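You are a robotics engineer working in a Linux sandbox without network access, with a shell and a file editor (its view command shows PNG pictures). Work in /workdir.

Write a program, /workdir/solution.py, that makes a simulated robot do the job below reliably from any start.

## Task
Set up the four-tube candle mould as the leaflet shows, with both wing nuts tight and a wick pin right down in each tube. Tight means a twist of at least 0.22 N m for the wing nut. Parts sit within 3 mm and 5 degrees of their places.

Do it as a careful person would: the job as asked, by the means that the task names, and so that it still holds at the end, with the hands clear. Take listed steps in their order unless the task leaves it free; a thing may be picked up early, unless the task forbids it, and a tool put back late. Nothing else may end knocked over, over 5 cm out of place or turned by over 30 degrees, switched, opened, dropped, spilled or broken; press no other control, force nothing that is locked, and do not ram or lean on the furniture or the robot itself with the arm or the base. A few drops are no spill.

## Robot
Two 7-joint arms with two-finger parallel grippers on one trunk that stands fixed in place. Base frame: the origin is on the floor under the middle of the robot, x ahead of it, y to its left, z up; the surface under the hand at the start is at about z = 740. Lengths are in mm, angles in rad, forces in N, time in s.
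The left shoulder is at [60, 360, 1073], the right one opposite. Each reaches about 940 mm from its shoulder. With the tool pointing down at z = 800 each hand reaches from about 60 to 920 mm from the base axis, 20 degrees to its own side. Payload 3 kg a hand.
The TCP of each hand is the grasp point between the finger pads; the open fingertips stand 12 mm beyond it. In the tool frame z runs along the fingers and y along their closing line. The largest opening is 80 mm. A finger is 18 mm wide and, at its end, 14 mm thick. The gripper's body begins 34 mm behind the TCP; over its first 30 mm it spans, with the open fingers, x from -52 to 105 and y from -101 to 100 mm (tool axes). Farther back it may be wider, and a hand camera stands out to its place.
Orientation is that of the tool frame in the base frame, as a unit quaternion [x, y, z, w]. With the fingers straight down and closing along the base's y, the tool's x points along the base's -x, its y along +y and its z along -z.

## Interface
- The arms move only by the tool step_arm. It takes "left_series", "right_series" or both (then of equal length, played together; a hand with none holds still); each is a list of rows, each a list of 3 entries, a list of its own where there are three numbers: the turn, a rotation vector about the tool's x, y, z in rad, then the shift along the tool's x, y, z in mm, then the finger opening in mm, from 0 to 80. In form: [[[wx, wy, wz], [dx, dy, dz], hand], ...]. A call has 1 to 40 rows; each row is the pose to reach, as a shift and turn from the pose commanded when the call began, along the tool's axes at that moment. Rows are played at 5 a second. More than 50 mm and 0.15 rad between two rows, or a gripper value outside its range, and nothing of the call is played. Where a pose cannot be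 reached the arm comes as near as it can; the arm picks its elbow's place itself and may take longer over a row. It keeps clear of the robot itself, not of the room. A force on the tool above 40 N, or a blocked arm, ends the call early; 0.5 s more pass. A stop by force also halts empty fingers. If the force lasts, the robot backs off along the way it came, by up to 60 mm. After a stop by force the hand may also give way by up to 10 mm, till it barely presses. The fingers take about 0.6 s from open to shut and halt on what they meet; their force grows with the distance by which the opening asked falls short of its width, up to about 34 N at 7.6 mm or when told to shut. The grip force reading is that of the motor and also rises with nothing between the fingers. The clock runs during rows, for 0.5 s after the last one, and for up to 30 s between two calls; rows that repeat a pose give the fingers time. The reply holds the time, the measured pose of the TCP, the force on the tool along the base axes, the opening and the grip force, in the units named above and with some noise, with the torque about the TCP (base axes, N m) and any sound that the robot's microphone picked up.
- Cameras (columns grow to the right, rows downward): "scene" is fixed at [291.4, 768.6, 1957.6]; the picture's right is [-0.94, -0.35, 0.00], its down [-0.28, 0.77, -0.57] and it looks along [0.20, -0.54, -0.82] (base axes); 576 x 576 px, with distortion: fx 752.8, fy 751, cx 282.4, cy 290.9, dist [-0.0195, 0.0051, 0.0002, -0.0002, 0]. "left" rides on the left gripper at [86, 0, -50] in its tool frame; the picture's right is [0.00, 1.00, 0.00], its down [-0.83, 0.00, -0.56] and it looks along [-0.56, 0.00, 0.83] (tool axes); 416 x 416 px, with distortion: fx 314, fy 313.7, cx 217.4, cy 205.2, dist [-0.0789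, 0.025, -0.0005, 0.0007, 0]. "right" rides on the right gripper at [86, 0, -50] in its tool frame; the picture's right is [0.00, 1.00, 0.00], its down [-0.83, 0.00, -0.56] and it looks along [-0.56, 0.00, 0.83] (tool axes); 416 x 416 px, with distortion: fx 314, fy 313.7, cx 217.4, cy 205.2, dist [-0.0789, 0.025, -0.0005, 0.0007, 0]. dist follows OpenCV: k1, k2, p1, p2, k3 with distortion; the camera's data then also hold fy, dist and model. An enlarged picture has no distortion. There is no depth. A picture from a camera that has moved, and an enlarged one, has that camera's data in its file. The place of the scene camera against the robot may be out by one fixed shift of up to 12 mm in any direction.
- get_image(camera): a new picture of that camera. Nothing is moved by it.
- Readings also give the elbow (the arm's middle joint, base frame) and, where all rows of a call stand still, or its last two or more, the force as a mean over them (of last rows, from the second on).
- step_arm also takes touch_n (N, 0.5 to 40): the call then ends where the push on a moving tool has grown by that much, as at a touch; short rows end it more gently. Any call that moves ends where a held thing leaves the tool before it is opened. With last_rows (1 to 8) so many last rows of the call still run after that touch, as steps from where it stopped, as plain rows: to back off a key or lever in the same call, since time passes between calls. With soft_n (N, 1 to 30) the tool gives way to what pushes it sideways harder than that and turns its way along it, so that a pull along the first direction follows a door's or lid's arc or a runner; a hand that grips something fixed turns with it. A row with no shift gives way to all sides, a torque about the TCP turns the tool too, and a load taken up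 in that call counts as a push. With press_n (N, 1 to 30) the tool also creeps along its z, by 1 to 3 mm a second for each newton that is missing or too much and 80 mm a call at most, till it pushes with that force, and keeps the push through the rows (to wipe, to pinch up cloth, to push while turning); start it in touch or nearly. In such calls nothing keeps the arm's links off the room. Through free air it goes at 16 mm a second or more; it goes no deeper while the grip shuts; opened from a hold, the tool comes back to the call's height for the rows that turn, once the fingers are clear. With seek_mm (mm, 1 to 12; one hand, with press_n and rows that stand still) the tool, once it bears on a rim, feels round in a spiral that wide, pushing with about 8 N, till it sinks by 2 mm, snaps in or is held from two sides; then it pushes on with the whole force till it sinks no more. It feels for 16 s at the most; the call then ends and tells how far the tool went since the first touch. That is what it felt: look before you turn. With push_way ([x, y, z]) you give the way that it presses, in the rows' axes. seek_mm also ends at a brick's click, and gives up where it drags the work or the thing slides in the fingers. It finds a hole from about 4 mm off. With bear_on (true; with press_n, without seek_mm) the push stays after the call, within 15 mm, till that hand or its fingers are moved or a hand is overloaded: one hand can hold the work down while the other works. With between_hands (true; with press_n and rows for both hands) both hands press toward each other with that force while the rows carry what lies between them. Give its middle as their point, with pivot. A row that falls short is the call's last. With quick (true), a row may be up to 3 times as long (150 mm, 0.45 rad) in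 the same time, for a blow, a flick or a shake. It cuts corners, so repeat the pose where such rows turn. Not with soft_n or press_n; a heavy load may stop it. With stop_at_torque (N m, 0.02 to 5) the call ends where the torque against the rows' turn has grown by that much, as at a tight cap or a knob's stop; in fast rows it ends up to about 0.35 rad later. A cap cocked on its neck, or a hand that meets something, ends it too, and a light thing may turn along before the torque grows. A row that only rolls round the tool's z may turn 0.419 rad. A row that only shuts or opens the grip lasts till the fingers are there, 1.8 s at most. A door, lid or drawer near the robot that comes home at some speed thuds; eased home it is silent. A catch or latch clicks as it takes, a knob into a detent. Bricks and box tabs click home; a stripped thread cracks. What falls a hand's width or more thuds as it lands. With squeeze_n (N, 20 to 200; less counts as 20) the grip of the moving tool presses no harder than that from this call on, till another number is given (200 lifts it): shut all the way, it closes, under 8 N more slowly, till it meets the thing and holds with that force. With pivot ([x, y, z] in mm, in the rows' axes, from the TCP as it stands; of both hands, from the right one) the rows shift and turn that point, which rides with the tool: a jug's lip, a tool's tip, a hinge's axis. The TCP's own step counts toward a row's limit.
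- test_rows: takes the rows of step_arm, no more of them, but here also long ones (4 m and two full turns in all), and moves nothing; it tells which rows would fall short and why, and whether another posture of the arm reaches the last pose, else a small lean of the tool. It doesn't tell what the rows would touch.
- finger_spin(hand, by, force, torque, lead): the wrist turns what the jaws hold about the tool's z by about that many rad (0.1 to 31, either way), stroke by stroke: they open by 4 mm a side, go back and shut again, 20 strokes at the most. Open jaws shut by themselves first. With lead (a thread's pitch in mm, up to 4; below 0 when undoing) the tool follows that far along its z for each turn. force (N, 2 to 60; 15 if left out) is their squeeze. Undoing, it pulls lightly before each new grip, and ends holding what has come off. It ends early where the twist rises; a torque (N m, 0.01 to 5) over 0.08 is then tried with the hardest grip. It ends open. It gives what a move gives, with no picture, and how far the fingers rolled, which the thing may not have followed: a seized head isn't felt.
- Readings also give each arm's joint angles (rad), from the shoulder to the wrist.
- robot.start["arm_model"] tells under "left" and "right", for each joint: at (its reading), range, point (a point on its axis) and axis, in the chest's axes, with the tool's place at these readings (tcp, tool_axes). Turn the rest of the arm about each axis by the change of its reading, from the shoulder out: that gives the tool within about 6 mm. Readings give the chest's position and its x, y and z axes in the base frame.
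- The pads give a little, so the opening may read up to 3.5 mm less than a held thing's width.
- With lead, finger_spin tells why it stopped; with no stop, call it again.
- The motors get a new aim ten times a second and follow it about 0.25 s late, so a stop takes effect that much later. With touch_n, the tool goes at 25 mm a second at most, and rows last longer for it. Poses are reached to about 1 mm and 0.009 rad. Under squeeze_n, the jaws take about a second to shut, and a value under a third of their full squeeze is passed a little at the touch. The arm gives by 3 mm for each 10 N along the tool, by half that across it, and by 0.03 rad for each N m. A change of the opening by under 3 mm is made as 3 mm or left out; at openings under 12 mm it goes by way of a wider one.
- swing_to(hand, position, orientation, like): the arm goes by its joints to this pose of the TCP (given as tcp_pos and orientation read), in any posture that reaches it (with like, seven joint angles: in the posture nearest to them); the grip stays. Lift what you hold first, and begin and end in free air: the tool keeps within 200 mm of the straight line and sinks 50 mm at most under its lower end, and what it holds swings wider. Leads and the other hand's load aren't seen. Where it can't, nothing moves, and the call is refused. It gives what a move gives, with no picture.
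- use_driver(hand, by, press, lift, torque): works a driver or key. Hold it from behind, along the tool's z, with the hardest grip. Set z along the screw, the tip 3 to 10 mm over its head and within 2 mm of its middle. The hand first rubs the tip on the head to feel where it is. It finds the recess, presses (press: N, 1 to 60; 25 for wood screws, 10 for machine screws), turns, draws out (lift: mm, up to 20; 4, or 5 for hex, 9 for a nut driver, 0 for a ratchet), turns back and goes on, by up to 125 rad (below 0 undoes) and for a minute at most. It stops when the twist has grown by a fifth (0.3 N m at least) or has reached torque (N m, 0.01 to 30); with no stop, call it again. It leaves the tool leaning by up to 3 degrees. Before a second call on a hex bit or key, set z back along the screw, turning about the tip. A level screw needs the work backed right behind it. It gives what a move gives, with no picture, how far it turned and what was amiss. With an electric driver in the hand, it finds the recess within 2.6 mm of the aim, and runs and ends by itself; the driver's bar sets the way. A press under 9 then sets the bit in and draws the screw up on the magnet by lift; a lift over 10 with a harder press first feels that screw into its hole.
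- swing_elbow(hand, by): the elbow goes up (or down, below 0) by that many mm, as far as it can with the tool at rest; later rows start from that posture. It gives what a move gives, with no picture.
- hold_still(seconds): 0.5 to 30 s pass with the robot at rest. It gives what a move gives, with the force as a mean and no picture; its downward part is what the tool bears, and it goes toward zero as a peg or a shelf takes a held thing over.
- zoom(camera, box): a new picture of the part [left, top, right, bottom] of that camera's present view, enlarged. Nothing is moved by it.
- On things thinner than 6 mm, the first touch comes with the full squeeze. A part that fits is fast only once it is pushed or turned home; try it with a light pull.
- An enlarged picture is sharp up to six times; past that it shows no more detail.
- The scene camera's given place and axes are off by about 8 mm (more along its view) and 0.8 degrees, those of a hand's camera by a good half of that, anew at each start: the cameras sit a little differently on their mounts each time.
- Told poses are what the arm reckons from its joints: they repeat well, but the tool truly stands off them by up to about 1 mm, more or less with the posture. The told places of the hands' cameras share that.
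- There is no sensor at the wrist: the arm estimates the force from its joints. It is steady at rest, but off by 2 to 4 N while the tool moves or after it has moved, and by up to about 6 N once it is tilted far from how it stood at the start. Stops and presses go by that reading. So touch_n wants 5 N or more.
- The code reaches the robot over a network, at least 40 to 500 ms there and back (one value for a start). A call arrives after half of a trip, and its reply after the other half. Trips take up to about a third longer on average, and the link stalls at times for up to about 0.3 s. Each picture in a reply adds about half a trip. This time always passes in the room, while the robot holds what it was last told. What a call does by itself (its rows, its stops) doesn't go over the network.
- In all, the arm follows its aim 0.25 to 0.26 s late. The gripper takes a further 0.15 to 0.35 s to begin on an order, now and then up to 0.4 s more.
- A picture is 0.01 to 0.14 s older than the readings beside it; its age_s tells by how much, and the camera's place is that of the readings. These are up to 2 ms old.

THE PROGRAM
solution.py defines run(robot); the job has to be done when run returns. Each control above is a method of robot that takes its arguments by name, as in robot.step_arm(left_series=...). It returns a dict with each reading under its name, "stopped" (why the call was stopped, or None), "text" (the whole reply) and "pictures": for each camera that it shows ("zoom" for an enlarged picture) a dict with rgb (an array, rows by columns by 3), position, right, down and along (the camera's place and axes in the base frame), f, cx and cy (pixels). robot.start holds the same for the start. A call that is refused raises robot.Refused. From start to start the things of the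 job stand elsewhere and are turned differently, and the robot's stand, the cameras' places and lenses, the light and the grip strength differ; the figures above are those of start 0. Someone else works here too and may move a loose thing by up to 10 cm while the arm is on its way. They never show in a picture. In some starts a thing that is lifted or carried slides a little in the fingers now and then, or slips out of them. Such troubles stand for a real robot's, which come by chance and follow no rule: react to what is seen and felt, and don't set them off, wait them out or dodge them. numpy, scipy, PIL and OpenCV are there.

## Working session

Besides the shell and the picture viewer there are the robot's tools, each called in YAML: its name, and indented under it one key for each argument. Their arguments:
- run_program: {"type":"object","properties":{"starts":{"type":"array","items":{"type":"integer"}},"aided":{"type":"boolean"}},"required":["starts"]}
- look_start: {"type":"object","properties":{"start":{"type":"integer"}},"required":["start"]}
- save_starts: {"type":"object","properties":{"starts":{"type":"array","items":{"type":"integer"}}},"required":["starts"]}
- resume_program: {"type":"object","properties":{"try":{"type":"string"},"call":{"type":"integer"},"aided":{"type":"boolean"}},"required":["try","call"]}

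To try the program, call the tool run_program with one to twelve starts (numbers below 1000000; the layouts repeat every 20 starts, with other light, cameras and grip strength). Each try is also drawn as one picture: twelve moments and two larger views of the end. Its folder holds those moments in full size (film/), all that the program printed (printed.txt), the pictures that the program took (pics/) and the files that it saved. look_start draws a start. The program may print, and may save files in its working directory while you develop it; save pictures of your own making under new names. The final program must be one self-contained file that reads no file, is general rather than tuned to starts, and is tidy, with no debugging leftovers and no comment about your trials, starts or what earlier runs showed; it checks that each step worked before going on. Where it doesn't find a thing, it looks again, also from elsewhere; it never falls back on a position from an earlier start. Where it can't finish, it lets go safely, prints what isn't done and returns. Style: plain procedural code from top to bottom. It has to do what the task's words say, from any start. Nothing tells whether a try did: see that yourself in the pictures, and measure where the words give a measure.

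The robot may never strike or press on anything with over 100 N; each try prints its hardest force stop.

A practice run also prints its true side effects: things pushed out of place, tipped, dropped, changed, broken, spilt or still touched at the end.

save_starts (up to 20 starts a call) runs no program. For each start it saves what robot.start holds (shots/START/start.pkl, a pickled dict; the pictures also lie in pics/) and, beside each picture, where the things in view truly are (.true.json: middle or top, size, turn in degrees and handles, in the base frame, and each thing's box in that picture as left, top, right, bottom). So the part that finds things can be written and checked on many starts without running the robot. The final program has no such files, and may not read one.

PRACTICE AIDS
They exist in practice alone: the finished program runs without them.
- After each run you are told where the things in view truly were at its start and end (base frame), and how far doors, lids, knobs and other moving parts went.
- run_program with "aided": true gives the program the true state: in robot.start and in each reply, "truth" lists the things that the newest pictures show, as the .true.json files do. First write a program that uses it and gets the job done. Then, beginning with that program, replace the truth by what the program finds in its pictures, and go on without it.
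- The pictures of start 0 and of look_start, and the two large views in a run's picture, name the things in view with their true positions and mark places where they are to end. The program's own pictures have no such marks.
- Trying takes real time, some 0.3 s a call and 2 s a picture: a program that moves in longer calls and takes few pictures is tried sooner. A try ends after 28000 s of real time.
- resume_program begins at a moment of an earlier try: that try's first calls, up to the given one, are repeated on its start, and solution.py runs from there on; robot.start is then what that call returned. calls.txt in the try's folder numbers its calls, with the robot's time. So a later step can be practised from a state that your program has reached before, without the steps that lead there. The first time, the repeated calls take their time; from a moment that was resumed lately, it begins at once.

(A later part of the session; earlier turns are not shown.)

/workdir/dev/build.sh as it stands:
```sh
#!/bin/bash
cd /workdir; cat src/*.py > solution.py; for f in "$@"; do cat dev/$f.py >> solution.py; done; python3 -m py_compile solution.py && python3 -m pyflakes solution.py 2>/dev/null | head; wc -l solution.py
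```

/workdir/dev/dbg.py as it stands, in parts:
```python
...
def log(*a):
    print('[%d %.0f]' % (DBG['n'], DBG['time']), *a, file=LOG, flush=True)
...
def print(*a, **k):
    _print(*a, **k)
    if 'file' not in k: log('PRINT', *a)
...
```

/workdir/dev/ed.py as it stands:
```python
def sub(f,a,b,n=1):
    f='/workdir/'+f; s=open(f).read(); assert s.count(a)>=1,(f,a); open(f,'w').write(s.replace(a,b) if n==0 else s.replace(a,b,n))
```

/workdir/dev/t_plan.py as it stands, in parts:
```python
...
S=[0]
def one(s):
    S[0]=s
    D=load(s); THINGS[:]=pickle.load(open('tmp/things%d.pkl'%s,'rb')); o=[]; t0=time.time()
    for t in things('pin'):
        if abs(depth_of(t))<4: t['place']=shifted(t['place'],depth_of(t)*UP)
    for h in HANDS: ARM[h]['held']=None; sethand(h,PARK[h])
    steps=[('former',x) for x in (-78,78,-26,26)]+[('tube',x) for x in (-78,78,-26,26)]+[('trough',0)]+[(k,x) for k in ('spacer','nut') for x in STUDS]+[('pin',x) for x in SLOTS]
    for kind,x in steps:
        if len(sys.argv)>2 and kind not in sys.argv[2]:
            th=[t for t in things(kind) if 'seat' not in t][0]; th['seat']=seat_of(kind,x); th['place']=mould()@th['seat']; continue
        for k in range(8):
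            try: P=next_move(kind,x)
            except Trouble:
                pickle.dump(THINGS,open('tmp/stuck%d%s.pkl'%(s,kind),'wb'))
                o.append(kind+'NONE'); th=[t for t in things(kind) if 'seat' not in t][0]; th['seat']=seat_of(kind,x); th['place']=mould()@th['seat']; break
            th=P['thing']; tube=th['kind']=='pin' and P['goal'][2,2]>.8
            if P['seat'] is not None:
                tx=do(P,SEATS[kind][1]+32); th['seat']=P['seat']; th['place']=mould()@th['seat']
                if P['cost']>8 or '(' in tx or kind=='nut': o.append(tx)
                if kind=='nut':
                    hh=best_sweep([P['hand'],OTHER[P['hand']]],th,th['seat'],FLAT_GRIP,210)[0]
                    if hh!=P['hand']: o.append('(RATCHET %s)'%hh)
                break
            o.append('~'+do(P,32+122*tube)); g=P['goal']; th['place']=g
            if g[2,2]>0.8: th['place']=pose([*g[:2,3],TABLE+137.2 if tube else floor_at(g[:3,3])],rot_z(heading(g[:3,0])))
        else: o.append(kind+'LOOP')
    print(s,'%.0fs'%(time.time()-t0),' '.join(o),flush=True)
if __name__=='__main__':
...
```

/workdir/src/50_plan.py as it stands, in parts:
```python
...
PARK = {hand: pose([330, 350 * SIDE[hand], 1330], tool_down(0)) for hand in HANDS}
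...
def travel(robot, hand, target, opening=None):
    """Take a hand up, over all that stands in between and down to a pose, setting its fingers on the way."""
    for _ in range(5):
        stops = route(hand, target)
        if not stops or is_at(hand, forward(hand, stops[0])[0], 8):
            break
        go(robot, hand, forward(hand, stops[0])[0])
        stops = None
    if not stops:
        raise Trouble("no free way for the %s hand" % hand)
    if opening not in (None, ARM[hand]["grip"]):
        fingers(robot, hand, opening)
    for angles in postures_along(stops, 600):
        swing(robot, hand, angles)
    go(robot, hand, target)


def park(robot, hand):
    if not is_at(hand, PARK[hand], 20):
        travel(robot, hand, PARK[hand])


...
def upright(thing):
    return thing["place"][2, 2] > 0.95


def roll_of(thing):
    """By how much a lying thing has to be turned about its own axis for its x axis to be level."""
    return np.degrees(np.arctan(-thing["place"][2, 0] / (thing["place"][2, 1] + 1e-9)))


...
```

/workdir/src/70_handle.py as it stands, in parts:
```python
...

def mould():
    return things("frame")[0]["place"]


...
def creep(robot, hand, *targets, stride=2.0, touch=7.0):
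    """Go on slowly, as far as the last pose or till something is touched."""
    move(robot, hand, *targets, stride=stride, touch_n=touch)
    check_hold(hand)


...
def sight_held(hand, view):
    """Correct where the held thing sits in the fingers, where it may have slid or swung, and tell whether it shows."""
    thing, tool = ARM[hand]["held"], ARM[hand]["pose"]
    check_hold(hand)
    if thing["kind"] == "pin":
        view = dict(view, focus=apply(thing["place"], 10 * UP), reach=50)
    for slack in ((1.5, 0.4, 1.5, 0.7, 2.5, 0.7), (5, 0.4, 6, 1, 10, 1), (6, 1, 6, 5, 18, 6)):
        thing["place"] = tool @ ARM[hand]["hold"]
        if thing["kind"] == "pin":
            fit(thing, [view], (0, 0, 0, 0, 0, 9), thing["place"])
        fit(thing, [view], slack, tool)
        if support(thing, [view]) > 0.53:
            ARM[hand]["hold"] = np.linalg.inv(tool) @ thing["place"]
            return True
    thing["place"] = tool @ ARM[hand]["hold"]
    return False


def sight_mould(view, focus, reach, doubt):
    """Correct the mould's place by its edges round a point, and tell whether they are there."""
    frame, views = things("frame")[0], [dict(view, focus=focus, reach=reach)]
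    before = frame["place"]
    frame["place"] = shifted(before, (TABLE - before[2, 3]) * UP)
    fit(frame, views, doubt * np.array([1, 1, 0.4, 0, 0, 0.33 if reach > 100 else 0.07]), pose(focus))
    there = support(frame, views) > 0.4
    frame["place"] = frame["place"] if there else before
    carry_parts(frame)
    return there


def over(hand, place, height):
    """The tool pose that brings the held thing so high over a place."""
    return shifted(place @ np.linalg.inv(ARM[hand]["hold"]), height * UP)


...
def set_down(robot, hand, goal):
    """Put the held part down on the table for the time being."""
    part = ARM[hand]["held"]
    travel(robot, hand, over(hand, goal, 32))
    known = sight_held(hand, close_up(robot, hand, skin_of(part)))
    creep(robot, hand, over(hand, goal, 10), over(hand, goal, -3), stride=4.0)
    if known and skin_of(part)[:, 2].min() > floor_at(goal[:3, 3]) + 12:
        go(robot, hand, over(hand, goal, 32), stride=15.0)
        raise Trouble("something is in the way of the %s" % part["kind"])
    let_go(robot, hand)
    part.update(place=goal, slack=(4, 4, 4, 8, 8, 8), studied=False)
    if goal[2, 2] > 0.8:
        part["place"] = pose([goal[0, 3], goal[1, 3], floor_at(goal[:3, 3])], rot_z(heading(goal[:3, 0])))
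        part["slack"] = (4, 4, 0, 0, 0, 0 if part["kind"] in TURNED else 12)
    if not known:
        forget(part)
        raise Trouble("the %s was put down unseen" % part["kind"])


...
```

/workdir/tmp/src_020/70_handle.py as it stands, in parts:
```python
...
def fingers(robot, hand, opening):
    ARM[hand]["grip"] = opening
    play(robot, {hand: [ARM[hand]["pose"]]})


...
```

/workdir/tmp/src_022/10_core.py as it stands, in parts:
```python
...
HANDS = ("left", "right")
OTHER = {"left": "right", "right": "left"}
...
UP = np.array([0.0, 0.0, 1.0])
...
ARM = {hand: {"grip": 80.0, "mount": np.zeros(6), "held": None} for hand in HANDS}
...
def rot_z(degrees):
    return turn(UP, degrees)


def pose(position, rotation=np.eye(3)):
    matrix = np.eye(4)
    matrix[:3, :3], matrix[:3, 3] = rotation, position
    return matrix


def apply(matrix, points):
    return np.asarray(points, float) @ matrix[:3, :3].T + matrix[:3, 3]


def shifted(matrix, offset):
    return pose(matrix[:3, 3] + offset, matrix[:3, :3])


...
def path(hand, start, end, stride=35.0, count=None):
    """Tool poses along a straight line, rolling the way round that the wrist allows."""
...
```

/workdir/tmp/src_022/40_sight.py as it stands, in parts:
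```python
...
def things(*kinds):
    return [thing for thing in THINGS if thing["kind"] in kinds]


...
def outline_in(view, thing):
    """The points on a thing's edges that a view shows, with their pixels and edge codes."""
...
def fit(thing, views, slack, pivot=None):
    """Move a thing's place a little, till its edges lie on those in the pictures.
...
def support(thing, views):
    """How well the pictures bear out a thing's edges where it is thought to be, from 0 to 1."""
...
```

View /workdir/tmp/a.png

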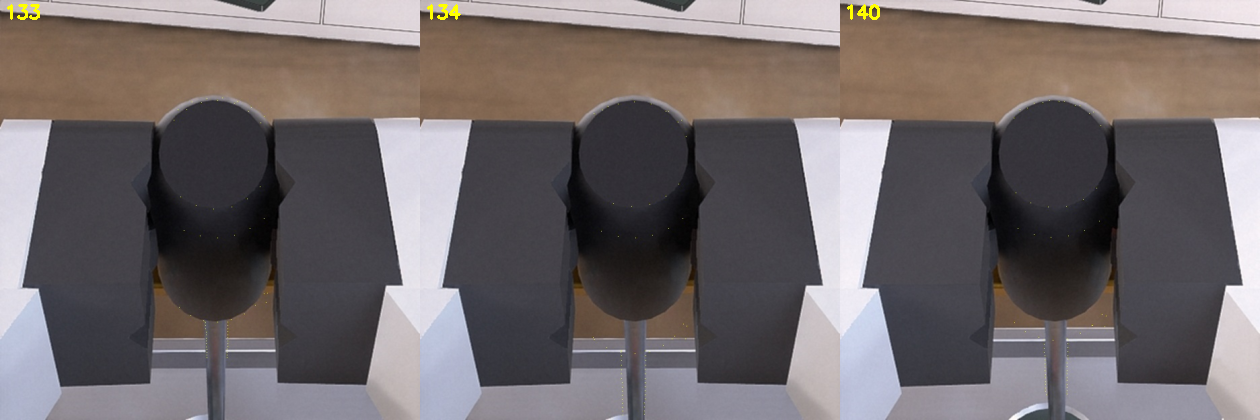

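```bash
cd /workdir; python3 - <<'EOF'
import re,glob,collections,numpy as np
D=collections.defaultdict(list)
for lg in glob.glob('runs/02[02]*/log.txt'):
    for m in re.finditer(r'fit#(\d+) (\w+) held .*sup (\S+)',open(lg).read()): D[m[2]].append(float(m[3]))
for k,v in D.items(): print(k,len(v),np.percentile(v,[2,5,10,25,50,90]).round(2))
EOF
grep -n "park(robot" src/*.py
```

```text
former 112 [0.74 0.76 0.77 0.8  0.82 0.86]
tube 116 [0.6  0.8  0.81 0.83 0.84 0.89]
trough 28 [0.7  0.7  0.71 0.74 0.76 0.8 ]
spacer 64 [0.75 0.77 0.78 0.82 0.84 0.88]
nut 147 [0.   0.   0.31 0.4  0.76 0.86]
pin 188 [0.   0.25 0.44 0.56 0.64 0.72]
src/50_plan.py:210:def park(robot, hand):
src/60_look.py:51:    park(robot, OTHER[hand])
src/70_handle.py:47:    park(robot, OTHER[hand])
src/75_nuts.py:106:    park(robot, OTHER[hand])
src/90_run.py:77:        park(robot, hand)
```

```bash
cd /workdir; python3 - <<'EOF'
import sys; sys.path.insert(0,'dev')
from ed import sub
sub('src/60_look.py','''    park(robot, OTHER[hand])
''','')
sub('src/70_handle.py','''    park(robot, OTHER[hand])
''','')
sub('src/75_nuts.py','''    park(robot, OTHER[hand])
''','')
f='src/50_plan.py'
sub(f,'''    """Take a hand up, over all that stands in between and down to a pose, setting its fingers on the way."""
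''','''    """With the other hand out of the way, take one up, over all things and down to a pose, setting its fingers."""
    if target is not PARK[hand]:
        park(robot, OTHER[hand])
''')
f='src/70_handle.py'
sub(f,'''    if thing["kind"] == "pin":
        view = dict(view, focus=apply(thing["place"], 10 * UP), reach=50)
    for slack in ((1.5, 0.4, 1.5, 0.7, 2.5, 0.7), (5, 0.4, 6, 1, 10, 1), (6, 1, 6, 5, 18, 6)):
        thing["place"] = tool @ ARM[hand]["hold"]
        if thing["kind"] == "pin":
            fit(thing, [view], (0, 0, 0, 0, 0, 9), thing["place"])
        fit(thing, [view], slack, tool)
        if support(thing, [view]) > 0.53:
            ARM[hand]["hold"] = np.linalg.inv(tool) @ thing["place"]
            return True
    thing["place"] = tool @ ARM[hand]["hold"]
    return False
''','''    is_pin, guess = thing["kind"] == "pin", thing["place"]
    views = [dict(view, focus=tool[:3, 3], reach=65) if is_pin else view]
    best, place = support(thing, views), guess
    for rank, slack in enumerate(HELD_SLACKS):
        if rank == 0 or best < (0.55 if is_pin else 0.68):
            thing["place"] = guess
            if is_pin:
                fit(thing, views, (0, 0, 0, 0, 0, 9), guess)
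            fit(thing, views, slack, tool)
            worth = support(thing, views) - 0.03 * rank
            best, place = (worth, thing["place"]) if worth > best else (best, place)
    known = best > (0.44 if is_pin else 0.52)
    thing["place"] = place if known else guess
    ARM[hand]["hold"] = np.linalg.inv(tool) @ thing["place"]
    return known
''')
sub(f,'''

def mould():''','''# How far a held thing may have slid along and swung round the tool's axes, the likeliest first.
HELD_SLACKS = ((1.5, 0.4, 1.5, 0.7, 2.5, 0.7), (2, 0.4, 9, 0.7, 2.5, 0.7), (5, 0.4, 6, 1, 10, 1), (6, 1, 6, 5, 18, 6))


def mould():''')
sub(f,'''    before = frame["place"]
    frame["place"] = shifted(''','''    before = frame["place"]
    while len(outline_in(views[0], frame)[0]) < 28 and views[0]["reach"] < 100:
        views[0]["reach"] += 12
    frame["place"] = shifted(''')
sub(f,'''    creep(robot, hand, over(hand, goal, 10), over(hand, goal, -3), stride=4.0)''','''    creep(robot, hand, over(hand, goal, 10), over(hand, goal, -3))''')
EOF
dev/build.sh dbg; export OMP_NUM_THREADS=1 OPENBLAS_NUM_THREADS=1; cat dev/why3.py | head -30; ls runs/022_start21/state* runs/022_start35/state* | tail -20
```

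```text
1893 solution.py
import sys; sys.path.insert(0,'dev')
from lib import *
from why import top
def state(run,n):
    S=pickle.load(open('runs/%s/state_%04d.pkl'%(run,n),'rb')); ARM.update(S['ARM']); WORLD.update(S['WORLD']); THINGS[:]=S['THINGS']
def why(hand,tool,slanted,opening,around):
    points = apply(tool, hand_skin(opening))
    floor = np.where(hand_skin(opening)[:, 2] > -9, floor_at(tool[:3, 3]) + 0.8, TRAY + 3)
    run_in = RUN_IN * way_out(tool, slanted)
    if (points[:, 2] < floor).any(): return 'floor'
    if not in_room(points + slanted * run_in): return 'room'
    if np.isinf(gap_cost(tool, slanted, opening, around)): return 'gap'
    a=posture(hand,tool,None,0.4)
    if a is None: return 'ik'
    if posture(hand, shifted(tool, run_in), a,0.4) is None: return 'ik2'
    c=pose_cost(hand,tool,slanted,opening,around,99)
    return c if np.isfinite(c) else 'arm'
def show(th,tool,opening,R=70,sc=3.5):
    im=top(th,R,sc); c=middle_of(th); p=apply(tool,hand_skin(opening)[hand_skin(opening)[:,2]>8])
    for q in p: cv2.circle(im,(int((R-(q[1]-c[1]))*sc),int((R-(q[0]-c[0]))*sc)),1,(255,0,255),-1)
    return im
runs/022_start21/state_0157.pkl
runs/022_start21/state_0175.pkl
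runs/022_start21/state_0198.pkl
runs/022_start21/state_0215.pkl
runs/022_start21/state_0235.pkl
runs/022_start21/state_0382.pkl
runs/022_start21/state_0712.pkl
runs/022_start35/state_0022.pkl
runs/022_start35/state_0042.pkl
runs/022_start35/state_0062.pkl
runs/022_start35/state_0082.pkl
runs/022_start35/state_0106.pkl
runs/022_start35/state_0130.pkl
runs/022_start35/state_0149.pkl
runs/022_start35/state_0167.pkl
runs/022_start35/state_0186.pkl
runs/022_start35/state_0208.pkl
runs/022_start35/state_0228.pkl
runs/022_start35/state_0261.pkl
runs/022_start35/state_0624.pkl
```

```bash
cd /workdir; grep -h REAL runs/022*/log.txt; export OMP_NUM_THREADS=1 OPENBLAS_NUM_THREADS=1; python3 - <<'EOF'
import sys; sys.path.insert(0,'dev')
from ed import sub
sub('dev/t_plan.py','''    S[0]=s
''','''    S[0]=s; sign=1 if s<20 else -1; s=s%20
''')
sub('dev/t_plan.py','''    for h in HANDS: ARM[h]['held']=None;''','''    for t in things('nut'):
        if not upright(t): t['place']=t['place']@pose([0,0,0],rot_z(roll_of(t)+16.5*sign))
    for h in HANDS: ARM[h]['held']=None;''')
sub('dev/t_plan.py','''print(s,''','''print(S[0],''')
EOF
timeout 560 python3 dev/t_plan.py "[1,21,4,24,6,26,11,31,15,35,3,23,5,25,12,32,19,39]" nut
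```

```text
[712 1480] REAL 2262 s, cpu 400 s
[676 1517] REAL 2583 s, cpu 367 s
[776 1815] REAL 2657 s, cpu 519 s
[770 1682] REAL 2486 s, cpu 475 s
[641 1350] REAL 2421 s, cpu 242 s
[624 1582] REAL 2334 s, cpu 724 s
[796 1630] REAL 2466 s, cpu 436 s
21 38s nuL8.2/12s ~nuR10.5/0P11>2^89 ~nuR10.4/37>27^24 nuL4.4/0
1 39s nuL8.2/12s ~nuR10.2/12sP12>10^89 ~nuR10.4/37>27^24 nuL4.4/0
24 19s nuR3.7/20 ~nuR11.2/0P12>3^89 ~nuR11.7/37>27^24 nuR0.4/0
4 24s nuR3.7/20 ~nuR11.0/23P35>27^89 ~nuR11.0/42>23^24 nuR1.8/12
6 21s nuR3.7/20 ~nuR9.8/0P12>5^89 ~nuR9.7/45>26^18 nuR0.7/6
26 20s nuR3.7/20 ~nuR10.4/0P12>5^89 ~nuR9.7/45>26^18 nuR0.7/5
11 39s nuL8.0/12 ~nuR10.1/12P12>10^89 ~nuR10.4/37>27^24 nuL4.4/0
31 39s nuL8.0/12 ~nuR13.6/12sP12>10^89 ~nuR4.0/14>14^89 ~nuR10.8/20>39^29 nuL4.1/0
15 11s ~nuR9.8/44>27^18 nuR1.4/12 ~nuL18.7/17>44^24 nuR2.0/12
35 13s ~nuR11.5/44s>27^18 nuR2.3/12 ~nuL18.7/17>44^24 nuR2.0/12
3 21s ~nuR17.9/23sP38>23^86 nuR7.0/0 ~nuR12.6/17s>44^24 nuR1.4/12
23 23s ~nuR11.2/12P12>15^89 nuR7.0/0 ~nuR10.7/37>27^24 nuR0.7/6
5 9s nuL9.9/12 ~nuL18.8/20>45^24 nuR1.3/6
25 21s ~nuL25.8/0P11>0^89 nuL9.3/6 ~nuL15.1/23>47^18 nuR1.5/12
12 23s nuR5.5/6s ~nuR9.0/41>27^18 nuL4.2/0
32 19s nuR1.5/0 ~nuR9.0/41>27^18 nuL4.1/0
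19 22s nuL9.3/20 ~nuR9.6/0P12>2^89 ~nuR10.0/41>24^24 nuR0.3/0
39 26s nuL9.3/20 ~nuR9.4/0P12>2^89 ~nuR10.0/41>23^24 nuR0.3/0
```

```bash
cd /workdir; dev/build.sh dbg; rm -rf tmp/src_023; cp -r src tmp/src_023; df -h /workdir | tail -1
```

```text
1893 solution.py
/dev/vda        252G  5.7G   76G   7% /
```

run_program:
  starts: [41,44,46,71,55,23,25]

```text
start 41: the program ran to its end; ended at 1479 s after 689 calls; force stops 0; side effects: none; picture: runs/023_start41/film.png
truly, at the start (base frame, mm): mould frame middle [603.0, 121.0, 821.0], turned 32.0 degrees; tip former middle [425.0, 425.0, 759.0], turned -88.0 degrees; mould tube middle [565.0, 405.0, 799.0], turned -137.0 degrees; wick pin middle [500.0, -305.0, 826.0], turned -89.0 degrees; tip former middle [427.0, 299.0, 759.0], turned -109.0 degrees; mould tube middle [569.0, 345.0, 799.0], turned -88.0 degrees; wick pin middle [552.0, -305.0, 826.0], turned -89.0 degrees; tip former middle [496.0, 483.0, 759.0], turned 69.0 degrees; mould tube middle [635.0, 433.0, 799.0], turned -88.0 degrees; wick pin middle [604.0, -303.0, 826.0], turned -89.0 degrees; tip former middle [723.0, 425.0, 755.0], turned -159.0 degrees; mould tube middle [639.0, 348.0, 799.0], turned -88.0 degrees; wick pin middle [697.0, -309.0, 767.0], turned -8.0 degrees; pouring trough middle [556.0, -159.0, 756.0], turned 1.0 degrees; spacer middle [578.0, -218.0, 752.0], turned 127.0 degrees; spacer middle [625.0, -223.0, 752.0], turned 111.0 degrees
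truly, at the end (base frame, mm): mould frame middle [602.0, 121.0, 821.0], turned 32.0 degrees; tip former middle [625.0, 135.0, 761.0], turned -102.0 degrees; mould tube middle [624.0, 135.0, 819.0], turned -134.0 degrees; wick pin middle [500.0, -305.0, 826.0], turned -89.0 degrees; tip former middle [669.0, 163.0, 761.0], turned 163.0 degrees; mould tube middle [580.0, 107.0, 819.0], turned -40.0 degrees; wick pin middle [552.0, -305.0, 826.0], turned -89.0 degrees; tip former middle [536.0, 80.0, 761.0], turned 71.0 degrees; mould tube middle [669.0, 164.0, 819.0], turned 154.0 degrees; wick pin middle [604.0, -303.0, 826.0], turned -89.0 degrees; tip former middle [580.0, 107.0, 761.0], turned -22.0 degrees; mould tube middle [536.0, 79.0, 819.0], turned -85.0 degrees; wick pin middle [576.0, 102.0, 838.0], turned -134.0 degrees; pouring trough middle [603.0, 121.0, 881.0], turned 32.0 degrees; spacer middle [708.0, 188.0, 886.0], turned -61.0 degrees; spacer middle [497.0, 54.0, 886.0], turned 128.0 degrees
Setback: the left hand did not get through (out of reach)
Setback: the fingers did not get hold of the nut
Setback: the pin did not find its way into the former
Setback: the right hand did not get through (out of reach)
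Setback: no free way for the right hand
Setback: no free way for the right hand
Setback: no free way for the right hand
Setback: no free way for the right hand
Setback: no free way for the right hand
Setback: no free way for the right hand
Setback: no free way for the right hand
Setback: no free way for the right hand
Setback: no free way for the right hand
Setback: no free way for the right hand
Setback: no free way for the right hand
Setback: no free way for the right hand
Stopped: too many setbacks with the pin
Not done: pin at -78 mm, pin at -26 mm, pin at +26 mm, pin at +78 mm

start 44: the program ran to its end; ended at 1234 s after 640 calls; force stops 0; side effects: none; picture: runs/023_start44/film.png
truly, at the start (base frame, mm): mould frame middle [480.0, 19.0, 821.0], turned -40.0 degrees; tip former middle [333.0, 373.0, 759.0], turned -88.0 degrees; mould tube middle [486.0, 352.0, 799.0], turned -32.0 degrees; wick pin middle [396.0, -353.0, 826.0], turned -90.0 degrees; tip former middle [369.0, 294.0, 759.0], turned -17.0 degrees; mould tube middle [475.0, 292.0, 799.0], turned -88.0 degrees; wick pin middle [448.0, -354.0, 826.0], turned -90.0 degrees; tip former middle [394.0, 411.0, 759.0], turned 82.0 degrees; mould tube middle [546.0, 356.0, 799.0], turned -133.0 degrees; wick pin middle [498.0, -352.0, 826.0], turned -90.0 degrees; tip former middle [495.0, 419.0, 759.0], turned 138.0 degrees; mould tube middle [545.0, 294.0, 799.0], turned -88.0 degrees; wick pin middle [552.0, -354.0, 826.0], turned -90.0 degrees; pouring trough middle [453.0, -207.0, 756.0], turned 0.0 degrees; spacer middle [503.0, -283.0, 752.0], turned -90.0 degrees; spacer middle [555.0, -271.0, 752.0], turned 38.0 degrees
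truly, at the end (base frame, mm): mould frame middle [480.0, 19.0, 821.0], turned -40.0 degrees; tip former middle [460.0, 36.0, 761.0], turned -98.0 degrees; mould tube middle [500.0, 3.0, 819.0], turned -117.0 degrees; wick pin middle [419.0, 71.0, 832.0], turned -130.0 degrees; tip former middle [420.0, 70.0, 761.0], turned -87.0 degrees; mould tube middle [460.0, 36.0, 819.0], turned -84.0 degrees; wick pin middle [459.0, 37.0, 832.0], turned -130.0 degrees; tip former middle [540.0, -31.0, 761.0], turned -107.0 degrees; mould tube middle [420.0, 70.0, 819.0], turned -172.0 degrees; wick pin middle [499.0, 4.0, 832.0], turned -130.0 degrees; tip former middle [500.0, 3.0, 761.0], turned 37.0 degrees; mould tube middle [540.0, -31.0, 819.0], turned 127.0 degrees; wick pin middle [538.0, -30.0, 832.0], turned -127.0 degrees; pouring trough middle [480.0, 20.0, 880.0], turned -40.0 degrees; spacer middle [384.0, 100.0, 886.0], turned -56.0 degrees; spacer middle [576.0, -62.0, 886.0], turned -107.0 degrees
The mould is set up.

start 46: the program ran to its end; ended at 1363 s after 697 calls; force stops 0; side effects: none; picture: runs/023_start46/film.png
truly, at the start (base frame, mm): mould frame middle [499.0, 64.0, 821.0], turned -24.0 degrees; tip former middle [339.0, 363.0, 759.0], turned -81.0 degrees; mould tube middle [477.0, 386.0, 799.0], turned -81.0 degrees; wick pin middle [396.0, -353.0, 826.0], turned -90.0 degrees; tip former middle [360.0, 249.0, 759.0], turned -134.0 degrees; mould tube middle [501.0, 283.0, 799.0], turned -30.0 degrees; wick pin middle [448.0, -354.0, 826.0], turned -90.0 degrees; tip former middle [406.0, 374.0, 759.0], turned -81.0 degrees; mould tube middle [542.0, 439.0, 799.0], turned -66.0 degrees; wick pin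 middle [500.0, -353.0, 826.0], turned -90.0 degrees; tip former middle [432.0, 322.0, 759.0], turned -1.0 degrees; mould tube middle [560.0, 314.0, 799.0], turned -81.0 degrees; wick pin middle [594.0, -333.0, 753.0], turned -151.0 degrees; pouring trough middle [453.0, -207.0, 756.0], turned 0.0 degrees; spacer middle [491.0, -257.0, 752.0], turned 87.0 degrees; spacer middle [545.0, -274.0, 752.0], turned -125.0 degrees
truly, at the end (base frame, mm): mould frame middle [499.0, 63.0, 821.0], turned -24.0 degrees; tip former middle [570.0, 32.0, 761.0], turned 124.0 degrees; mould tube middle [475.0, 74.0, 819.0], turned -134.0 degrees; wick pin middle [427.0, 95.0, 832.0], turned -114.0 degrees; tip former middle [475.0, 74.0, 761.0], turned -53.0 degrees; mould tube middle [570.0, 31.0, 819.0], turned 172.0 degrees; wick pin middle [475.0, 73.0, 831.0], turned -114.0 degrees; tip former middle [427.0, 95.0, 761.0], turned -25.0 degrees; mould tube middle [522.0, 52.0, 819.0], turned -119.0 degrees; wick pin middle [522.0, 53.0, 831.0], turned -114.0 degrees; tip former middle [522.0, 52.0, 761.0], turned 36.0 degrees; mould tube middle [428.0, 94.0, 819.0], turned -119.0 degrees; wick pin middle [569.0, 31.0, 831.0], turned -113.0 degrees; pouring trough middle [498.0, 63.0, 880.0], turned -24.0 degrees; spacer middle [613.0, 13.0, 885.0], turned 134.0 degrees; spacer middle [384.0, 114.0, 886.0], turned -132.0 degrees
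Setback: the former is no longer where it was seen
The mould is set up.

start 71: the program ran to its end; ended at 1477 s after 764 calls; force stops 0; side effects: none; picture: runs/023_start71/film.png
truly, at the start (base frame, mm): mould frame middle [574.0, 76.0, 821.0], turned 54.0 degrees; tip former middle [380.0, 415.0, 759.0], turned -90.0 degrees; mould tube middle [520.0, 415.0, 799.0], turned -90.0 degrees; wick pin middle [446.0, -303.0, 826.0], turned -90.0 degrees; tip former middle [366.0, 278.0, 759.0], turned -170.0 degrees; mould tube middle [574.0, 323.0, 799.0], turned -134.0 degrees; wick pin middle [498.0, -304.0, 826.0], turned -90.0 degrees; tip former middle [464.0, 416.0, 759.0], turned -3.0 degrees; mould tube middle [675.0, 398.0, 795.0], turned 140.0 degrees; wick pin middle [550.0, -303.0, 826.0], turned -90.0 degrees; tip former middle [449.0, 330.0, 759.0], turned -90.0 degrees; mould tube middle [675.0, 319.0, 795.0], turned -150.0 degrees; wick pin middle [691.0, -278.0, 751.0], turned 28.0 degrees; pouring trough middle [503.0, -157.0, 756.0], turned 0.0 degrees; spacer middle [560.0, -247.0, 752.0], turned 104.0 degrees; spacer middle [630.0, -251.0, 752.0], turned 74.0 degrees
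truly, at the end (base frame, mm): mould frame middle [573.0, 77.0, 821.0], turned 54.0 degrees; tip former middle [620.0, 140.0, 761.0], turned 175.0 degrees; mould tube middle [620.0, 140.0, 819.0], turned 174.0 degrees; wick pin middle [619.0, 140.0, 831.0], turned -35.0 degrees; tip former middle [558.0, 56.0, 761.0], turned -146.0 degrees; mould tube middle [527.0, 13.0, 819.0], turned -110.0 degrees; wick pin middle [588.0, 97.0, 831.0], turned -35.0 degrees; tip former middle [589.0, 97.0, 761.0], turned 156.0 degrees; mould tube middle [589.0, 97.0, 819.0], turned 164.0 degrees; wick pin middle [558.0, 55.0, 831.0], turned -36.0 degrees; tip former middle [527.0, 13.0, 761.0], turned -81.0 degrees; mould tube middle [558.0, 55.0, 819.0], turned -95.0 degrees; wick pin middle [528.0, 14.0, 831.0], turned -36.0 degrees; pouring trough middle [573.0, 77.0, 880.0], turned 54.0 degrees; spacer middle [647.0, 178.0, 885.0], turned 82.0 degrees; spacer middle [500.0, -25.0, 885.0], turned 70.0 degrees
Setback: the nut is no longer where it was seen
The mould is set up.

start 55: the program ran to its end; ended at 1727 s after 842 calls; force stops 1, the hardest at 40 N; side effects: none; picture: runs/023_start55/film.png
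truly, at the start (base frame, mm): mould frame middle [489.0, -17.0, 821.0], turned 132.0 degrees; tip former middle [325.0, 320.0, 759.0], turned -82.0 degrees; mould tube middle [476.0, 348.0, 799.0], turned -114.0 degrees; wick pin middle [402.0, -404.0, 826.0], turned -88.0 degrees; tip former middle [337.0, 236.0, 759.0], turned -82.0 degrees; mould tube middle [476.0, 255.0, 799.0], turned -82.0 degrees; wick pin middle [454.0, -402.0, 826.0], turned -88.0 degrees; tip former middle [392.0, 375.0, 759.0], turned -119.0 degrees; mould tube middle [544.0, 381.0, 799.0], turned 123.0 degrees; tip former middle [404.0, 245.0, 759.0], turned -82.0 degrees; mould tube middle [548.0, 280.0, 799.0], turned 14.0 degrees; wick pin middle [599.0, -381.0, 753.0], turned -171.0 degrees; pouring trough middle [454.0, -255.0, 756.0], turned 2.0 degrees; spacer middle [484.0, -323.0, 752.0], turned 119.0 degrees; spacer middle [561.0, -341.0, 752.0], turned -5.0 degrees; wing nut middle [332.0, -342.0, 752.0], turned -99.0 degrees
truly, at the end (base frame, mm): mould frame middle [489.0, -17.0, 821.0], turned 132.0 degrees; tip former middle [472.0, 2.0, 761.0], turned -176.0 degrees; mould tube middle [472.0, 1.0, 819.0], turned -131.0 degrees; wick pin middle [437.0, 41.0, 832.0], turned 42.0 degrees; tip former middle [541.0, -75.0, 761.0], turned 124.0 degrees; mould tube middle [507.0, -37.0, 819.0], turned -114.0 degrees; wick pin middle [472.0, 3.0, 831.0], turned -138.0 degrees; tip former middle [437.0, 40.0, 761.0], turned -137.0 degrees; mould tube middle [541.0, -74.0, 819.0], turned -75.0 degrees; wick pin middle [508.0, -36.0, 831.0], turned -138.0 degrees; tip former middle [507.0, -36.0, 761.0], turned -10.0 degrees; mould tube middle [437.0, 41.0, 819.0],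 turned -19.0 degrees; wick pin middle [542.0, -75.0, 831.0], turned 42.0 degrees; pouring trough middle [489.0, -17.0, 880.0], turned -48.0 degrees; spacer middle [574.0, -110.0, 885.0], turned -4.0 degrees; spacer middle [405.0, 75.0, 886.0], turned 52.0 degrees
Setback: the right arm did not get through (stopped (right hand): the held thing left the tool; the commanded pose is now the measured one)
Setback: the right hand did not get through (stopped in row 5 (right hand): the held thing left the tool; the commanded pose is now the measured one)
Setback: the pin is no longer where it was seen
Setback: the pin is no longer where it was seen
Setback: the pin does not sit right
The mould is set up.

start 23: the program ran to its end; ended at 1502 s after 751 calls; force stops 0; side effects: none; picture: runs/023_start23/film.png
truly, at the start (base frame, mm): mould frame middle [556.0, -10.0, 821.0], turned -79.0 degrees; tip former middle [398.0, 321.0, 759.0], turned -90.0 degrees; mould tube middle [554.0, 296.0, 799.0], turned -76.0 degrees; wick pin middle [446.0, -403.0, 826.0], turned -90.0 degrees; tip former middle [411.0, 213.0, 759.0], turned -60.0 degrees; mould tube middle [538.0, 237.0, 799.0], turned -90.0 degrees; wick pin middle [498.0, -404.0, 826.0], turned -90.0 degrees; tip former middle [479.0, 352.0, 759.0], turned 93.0 degrees; mould tube middle [611.0, 340.0, 799.0], turned 83.0 degrees; wick pin middle [550.0, -404.0, 826.0], turned -90.0 degrees; tip former middle [687.0, 220.0, 755.0], turned -43.0 degrees; mould tube middle [608.0, 237.0, 799.0], turned -90.0 degrees; wick pin middle [704.0, -371.0, 751.0], turned 134.0 degrees; pouring trough middle [503.0, -257.0, 756.0], turned 0.0 degrees; spacer middle [533.0, -351.0, 752.0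], turned -93.0 degrees; spacer middle [556.0, -308.0, 752.0], turned -4.0 degrees
truly, at the end (base frame, mm): mould frame middle [555.0, -10.0, 821.0], turned -79.0 degrees; tip former middle [551.0, 15.0, 761.0], turned -139.0 degrees; mould tube middle [561.0, -37.0, 819.0], turned -155.0 degrees; wick pin middle [542.0, 65.0, 832.0], turned 11.0 degrees; tip former middle [541.0, 66.0, 761.0], turned -64.0 degrees; mould tube middle [551.0, 15.0, 819.0], turned -124.0 degrees; wick pin middle [552.0, 15.0, 832.0], turned 10.0 degrees; tip former middle [561.0, -36.0, 761.0], turned 86.0 degrees; mould tube middle [570.0, -88.0, 819.0], turned -147.0 degrees; wick pin middle [561.0, -37.0, 832.0], turned 11.0 degrees; tip former middle [570.0, -88.0, 761.0], turned 73.0 degrees; mould tube middle [542.0, 66.0, 819.0], turned -124.0 degrees; wick pin middle [570.0, -88.0, 832.0], turned -169.0 degrees; pouring trough middle [555.0, -11.0, 881.0], turned 101.0 degrees; spacer middle [532.0, 112.0, 886.0], turned -160.0 degrees; spacer middle [579.0, -133.0, 886.0], turned 169.0 degrees
Setback: the right hand did not get through (stopped in row 4 (right hand): the held thing left the tool; the commanded pose is now the measured one)
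The mould is set up.

start 25: the program ran to its end; ended at 1350 s after 612 calls; force stops 0; side effects: none; picture: runs/023_start25/film.png
truly, at the start (base frame, mm): mould frame middle [516.0, 41.0, 821.0], turned -94.0 degrees; tip former middle [343.0, 375.0, 759.0], turned -90.0 degrees; mould tube middle [490.0, 347.0, 799.0], turned -55.0 degrees; wick pin middle [391.0, -354.0, 826.0], turned -92.0 degrees; tip former middle [323.0, 294.0, 759.0], turned -137.0 degrees; mould tube middle [483.0, 290.0, 799.0], turned -90.0 degrees; wick pin middle [443.0, -357.0, 826.0], turned -92.0 degrees; tip former middle [621.0, 267.0, 755.0], turned 88.0 degrees; mould tube middle [618.0, 376.0, 795.0], turned -7.0 degrees; wick pin middle [494.0, -357.0, 826.0], turned -92.0 degrees; tip former middle [424.0, 270.0, 759.0], turned 27.0 degrees; mould tube middle [553.0, 290.0, 799.0], turned -90.0 degrees; wick pin middle [547.0, -361.0, 826.0], turned -92.0 degrees; pouring trough middle [454.0, -210.0, 756.0], turned -2.0 degrees; spacer middle [470.0, -274.0, 752.0], turned 4.0 degrees; spacer middle [561.0, -268.0, 752.0], turned 75.0 degrees
truly, at the end (base frame, mm): mould frame middle [516.0, 41.0, 821.0], turned -94.0 degrees; tip former middle [522.0, 119.0, 761.0], turned -139.0 degrees; mould tube middle [514.0, 15.0, 819.0], turned -163.0 degrees; wick pin middle [522.0, 118.0, 832.0], turned -4.0 degrees; tip former middle [514.0, 15.0, 761.0], turned 173.0 degrees; mould tube middle [518.0, 67.0, 819.0], turned -140.0 degrees; wick pin middle [517.0, 66.0, 832.0], turned -4.0 degrees; tip former middle [510.0, -37.0, 761.0], turned -171.0 degrees; mould tube middle [510.0, -38.0, 819.0], turned 49.0 degrees; wick pin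 middle [514.0, 14.0, 832.0], turned -4.0 degrees; tip former middle [518.0, 67.0, 761.0], turned 68.0 degrees; mould tube middle [522.0, 119.0, 819.0], turned -139.0 degrees; wick pin middle [510.0, -38.0, 832.0], turned -4.0 degrees; pouring trough middle [516.0, 41.0, 881.0], turned 86.0 degrees; spacer middle [525.0, 166.0, 886.0], turned 44.0 degrees; spacer middle [507.0, -83.0, 886.0], turned 147.0 degrees
The mould is set up.
```

```bash
cd /workdir; grep -nE "Setback|GO FAILED|leant|thud|NO ROUTE" runs/023_start41/log.txt | cut -c1-420 | head -9; n=$(grep -n "CHECKPOINT pin -78" runs/023_start41/log.txt | cut -d: -f1); sed -n "$n,+42p" runs/023_start41/log.txt | cut -c1-200 | grep -v "GO FAILED"
```

```text
46:[61 170] GO FAILED [667.1  160.8  813.37] miss [-1.73 -1.49  5.61] [ 0.07 -0.   -0.57] [ 0.36  0.67 -0.01  1.82 -0.35  0.72 -1.12] 79.9 right_grasp_force: 0.2 right_joint angles: [0.154, -0.789, -0.063, 2.089, -0.042, 1.841, 0.094] right_elbow: [-103.9, -389.9, 1354.1] left joints allow a turn about the tool's z of: [2.793, -3.84] chest position: [0.1, 0.2, 1073.0] chest axes: [[1.0, 0.0, 0.0], [0.0, 1.0, 0.0], [0
47:[61 170] PRINT Setback: the left hand did not get through (out of reach)
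317:[415 915] PRINT Setback: the fingers did not get hold of the nut
469:[644 1383] PRINT Setback: the pin did not find its way into the former
488:[668 1429] GO FAILED [ 579.31   98.39 1059.03] miss [-101.66   -0.99  -12.71] [63.92 -0.05  2.46] [0.34 1.47 0.26 0.44 1.13 2.15 1.2 ] .9] right hand out of reach, approached as far as the arm can: row 1 (row 1: the arm is stretched; short by 0.0 mm and 0.122 rad) right joints allow a turn about the tool's z of: [0.873, -4.887] chest position: [0.1, 0.3, 1073.0] chest axes: [[1.0, 0.0, 0.0], [0.0, 1.0, -0.0001], 
489:[668 1429] PRINT Setback: the right hand did not get through (out of reach)
491:[669 1432] NO ROUTE right [ 579.31   98.39 1061.03]
492:[669 1432] PRINT Setback: no free way for the right hand
494:[670 1434] NO ROUTE right [ 688.22 -380.96  786.63]
[608 1298] CHECKPOINT pin -78
[609 1301] swing_to l {'hand': 'left'} pos [ 610.3  359.3 1078.3] F [-2.8  0.8  0.3] M [-0.12 -0.22  0.02] open 54.0 | 
[610 1303] swing_to l {'hand': 'left'} pos [ 330.7  348.5 1329.7] F [-1.9 -0.2 -0.2] M [ 0.09 -0.14  0.03] open 54.0 | 
[613 1309] swing_to r {'hand': 'right'} pos [ 610.2 -359.9 1078.2] F [1.8 0.6 1.4] M [-0.07  0.14  0.2 ] open 79.9 | 
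[614 1311] swing_to r {'hand': 'right'} pos [ 681.9 -336.4 1046.4] F [0.8 2.1 1.1] M [-0.32 -0.05  0.2 ] open 79.9 | 
[615 1313] swing_to r {'hand': 'right'} pos [ 714.5 -309.9  987.7] F [1.8 3.2 1.3] M [-0.43 -0.15  0.37] open 79.9 | 
[618 1316] swing_to r {'hand': 'right'} pos [ 710.6 -334.1  985.6] F [0.9 1.6 0. ] M [-0.12  0.06  0.36] open 79.9 | 
[619 1318] swing_to r {'hand': 'right'} pos [ 685.8 -347.1  985.4] F [ 0.7  0.4 -0.2] M [0.02 0.01 0.26] open 79.9 | 
[621 1320]   fit#144 pin  [-0.94  0.81 -1.3 ] [-2.2  -0.44 -2.79] sup 0.75 at [ 690.19 -351.75  755.26]
[621 1320]   fit#145 pin  [-0.    0.03 -0.01] [-0.03 -0.01 -0.15] sup 0.75 at [ 690.19 -351.75  755.29]
[621 1320] TAKE pin right cost 8.8 lean 14 yaw 80  open 27 [ 684.96 -380.5   754.83] to rest [580.27 107.04 889.21] tip 0
[623 1329] swing_to r {'hand': 'right'} pos [ 684.2 -380.8  878.8] F [2.4 2.1 1.2] M [-0.17  0.24  0.29] open 26.9 | 
[625 1331]   fit#146 pin  [-1.27 -0.26  0.21] [ 1.61 -1.12 -0.06] sup 0.80 at [ 689.03 -351.82  754.82]
[626 1336] step_arm r {'touch_n': 8.0} pos [ 683.9 -380.9  755.3] F [0.6 0.5 1.1] M [0.04 0.   0.32] open 26.9 | 
[628 1340]   width 11.5
[630 1346] swing_to r {'hand': 'right'} pos [ 649.7 -116.  1052.6] F [1.8 2.  2.9] M [-0.12 -0.07  0.13] open 11.5 | 
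[631 1350] swing_to r {'hand': 'right'} pos [ 583.1  100.  1081.7] F [0.2 0.7 3.1] M [-0.08 -0.35  0.09] open 11.5 | 
[633 1352]   fit#147 pin held [-0. -0.  0.] [-0.    0.   22.71] sup 0.38 at [ 580.98  106.75 1032.47]
[633 1352]   fit#148 pin held [0.22 0.3  0.78] [-0.4  -0.65  0.19] sup 0.71 at [ 581.03  107.27 1032.64]
[634 1361] step_arm r {'touch_n': 7.0} pos [580.2  98.7 936.2] F [0.  0.5 4.9] M [-0.17 -0.11  0.06] open 11.5 | stopped in row 38 (right hand): touch
[636 1365] step_arm r {'touch_n': 7.0} pos [582.9  91.  928. ] F [-1.1 -1.2  1.5] M [ 0.02 -0.26  0.12] open 11.5 | stopped in row 9 (right hand): touch
[638 1369] step_arm r {'touch_n': 7.0} pos [577.8 104.9 937.4] F [-0.1  1.6  4.1] M [-0.05 -0.08  0.01] open 11.5 | stopped in row 7 (right hand): touch
[640 1374] step_arm r {'touch_n': 7.0} pos [585.3  87.8 925.7] F [-0.9  0.6  3.7] M [-0.15 -0.21  0.1 ] open 11.5 | stopped in row 13 (right hand): touch
[642 1378] step_arm r {'touch_n': 7.0} pos [579.1 103.  936.6] F [-0.4  0.2  5.7] M [-0.09  0.05 -0.07] open 11.5 | stopped in row 6 (right hand): touch
[644 1383] PRINT Setback: the pin did not find its way into the former
[645 1385] hold_still r {'seconds': 1.5} pos [ 580.6   98.7 1058.8] F [-0.4  1.3  3.9] M [-0.11 -0.31 -0.15] open 11.5 | 
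[647 1388] swing_to r {'hand': 'right'} pos [ 580.3   98.3 1081.5] F [-0.2  1.9  2.4] M [ 0.06 -0.32 -0.03] open 11.5 | 
[649 1389]   fit#149 pin held [ 0. -0.  0.] [-0.   -0.    5.14] sup 0.68 at [ 579.98  106.95 1032.54]
[649 1389]   fit#150 pin held [0.04 0.12 0.09] [-0.05 -0.12  0.08] sup 0.69 at [ 580.07  106.99 1032.57]
[650 1393] step_arm r {'touch_n': 7.0} pos [ 579.1   97.5 1059.8] F [-1.6  2.4  2.8] M [-0.17 -0.59  0.28] open 11.5 | right hand out of reach, approached as far as the arm can: row 9 (row 9: the arm 
[651 1394] step_arm r {'touch_n': 7.0} pos [ 579.3   97.7 1060.2] F [-1.5  2.3  2.7] M [-0.17 -0.55  0.28] open 11.5 | right hand out of reach, approached as far as the arm can: row 1 (row 1: the arm 
[652 1395] step_arm r {'touch_n': 7.0} pos [ 579.3   97.7 1060.2] F [-1.6  2.3  2.9] M [-0.16 -0.55  0.26] open 11.5 | right hand out of reach, approached as far as the arm can: row 1 (row 1: the arm 
[653 1396]    posture right [ 579.6   97.9 1070.2] [0.37 1.3  0.14 0.48 1.33 2.2  1.35] None
[654 1405] step_arm r {'touch_n': 7.0} pos [580.1  90.9 946.9] F [-0.1  1.7  3.7] M [-0.11 -0.18  0.16] open 11.5 | 
[655 1407] step_arm r {'touch_n': 7.0} pos [580.7  91.2 937.4] F [0.  0.2 5.6] M [-0.21  0.07  0.1 ] open 11.5 | stopped in row 5 (right hand): touch
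[657 1412] step_arm r {'touch_n': 7.0} pos [579.5  92.8 946.7] F [-2.   4.5  3.6] M [-0.18 -0.57  0.46] open 11.5 | right hand out of reach, approached as far as the arm can: row 9 (row 9: the arm is 
[658 1412] step_arm r {'touch_n': 7.0} pos [579.5  93.2 947.1] F [-2.3  4.3  3.9] M [-0.2  -0.62  0.48] open 11.5 | right hand out of reach, approached as far as the arm can: row 1 (row 1: the arm is 
[659 1414] step_arm r {'touch_n': 7.0} pos [579.5  93.2 947.1] F [-2.3  4.3  3.8] M [-0.21 -0.59  0.49] open 11.5 | right hand out of reach, approached as far as the arm can: row 1 (row 1: the arm is 
[661 1419] step_arm r {'touch_n': 7.0} pos [579.9  87.  937.2] F [-0.4  0.1  2.1] M [ 0.09 -0.26  0.04] open 11.5 | stopped in row 16 (right hand): touch
[663 1424] step_arm r {'touch_n': 7.0} pos [579.1  90.8 947. ] F [1.7 5.  3.6] M [ 0.01 -0.81  0.33] open 11.5 | right hand out of reach, approached as far as the arm can: row 9 (row 9: the arm is str
[664 1425] step_arm r {'touch_n': 7.0} pos [578.3  90.6 946.8] F [2.3 6.2 2.5] M [ 0.06 -0.8   0.41] open 11.5 | right hand out of reach, approached as far as the arm can: row 1 (row 1: the arm is str
[665 1426] step_arm r {'touch_n': 7.0} pos [578.3  90.5 946.8] F [2.6 6.1 3. ] M [ 0.09 -0.82  0.47] open 11.5 | right hand out of reach, approached as far as the arm can: row 1 (row 1: the arm is str
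[666 1427]    posture right [577.9  90.5 955.9] [0.33 1.41 0.25 0.55 1.13 2.13 1.16] None
```

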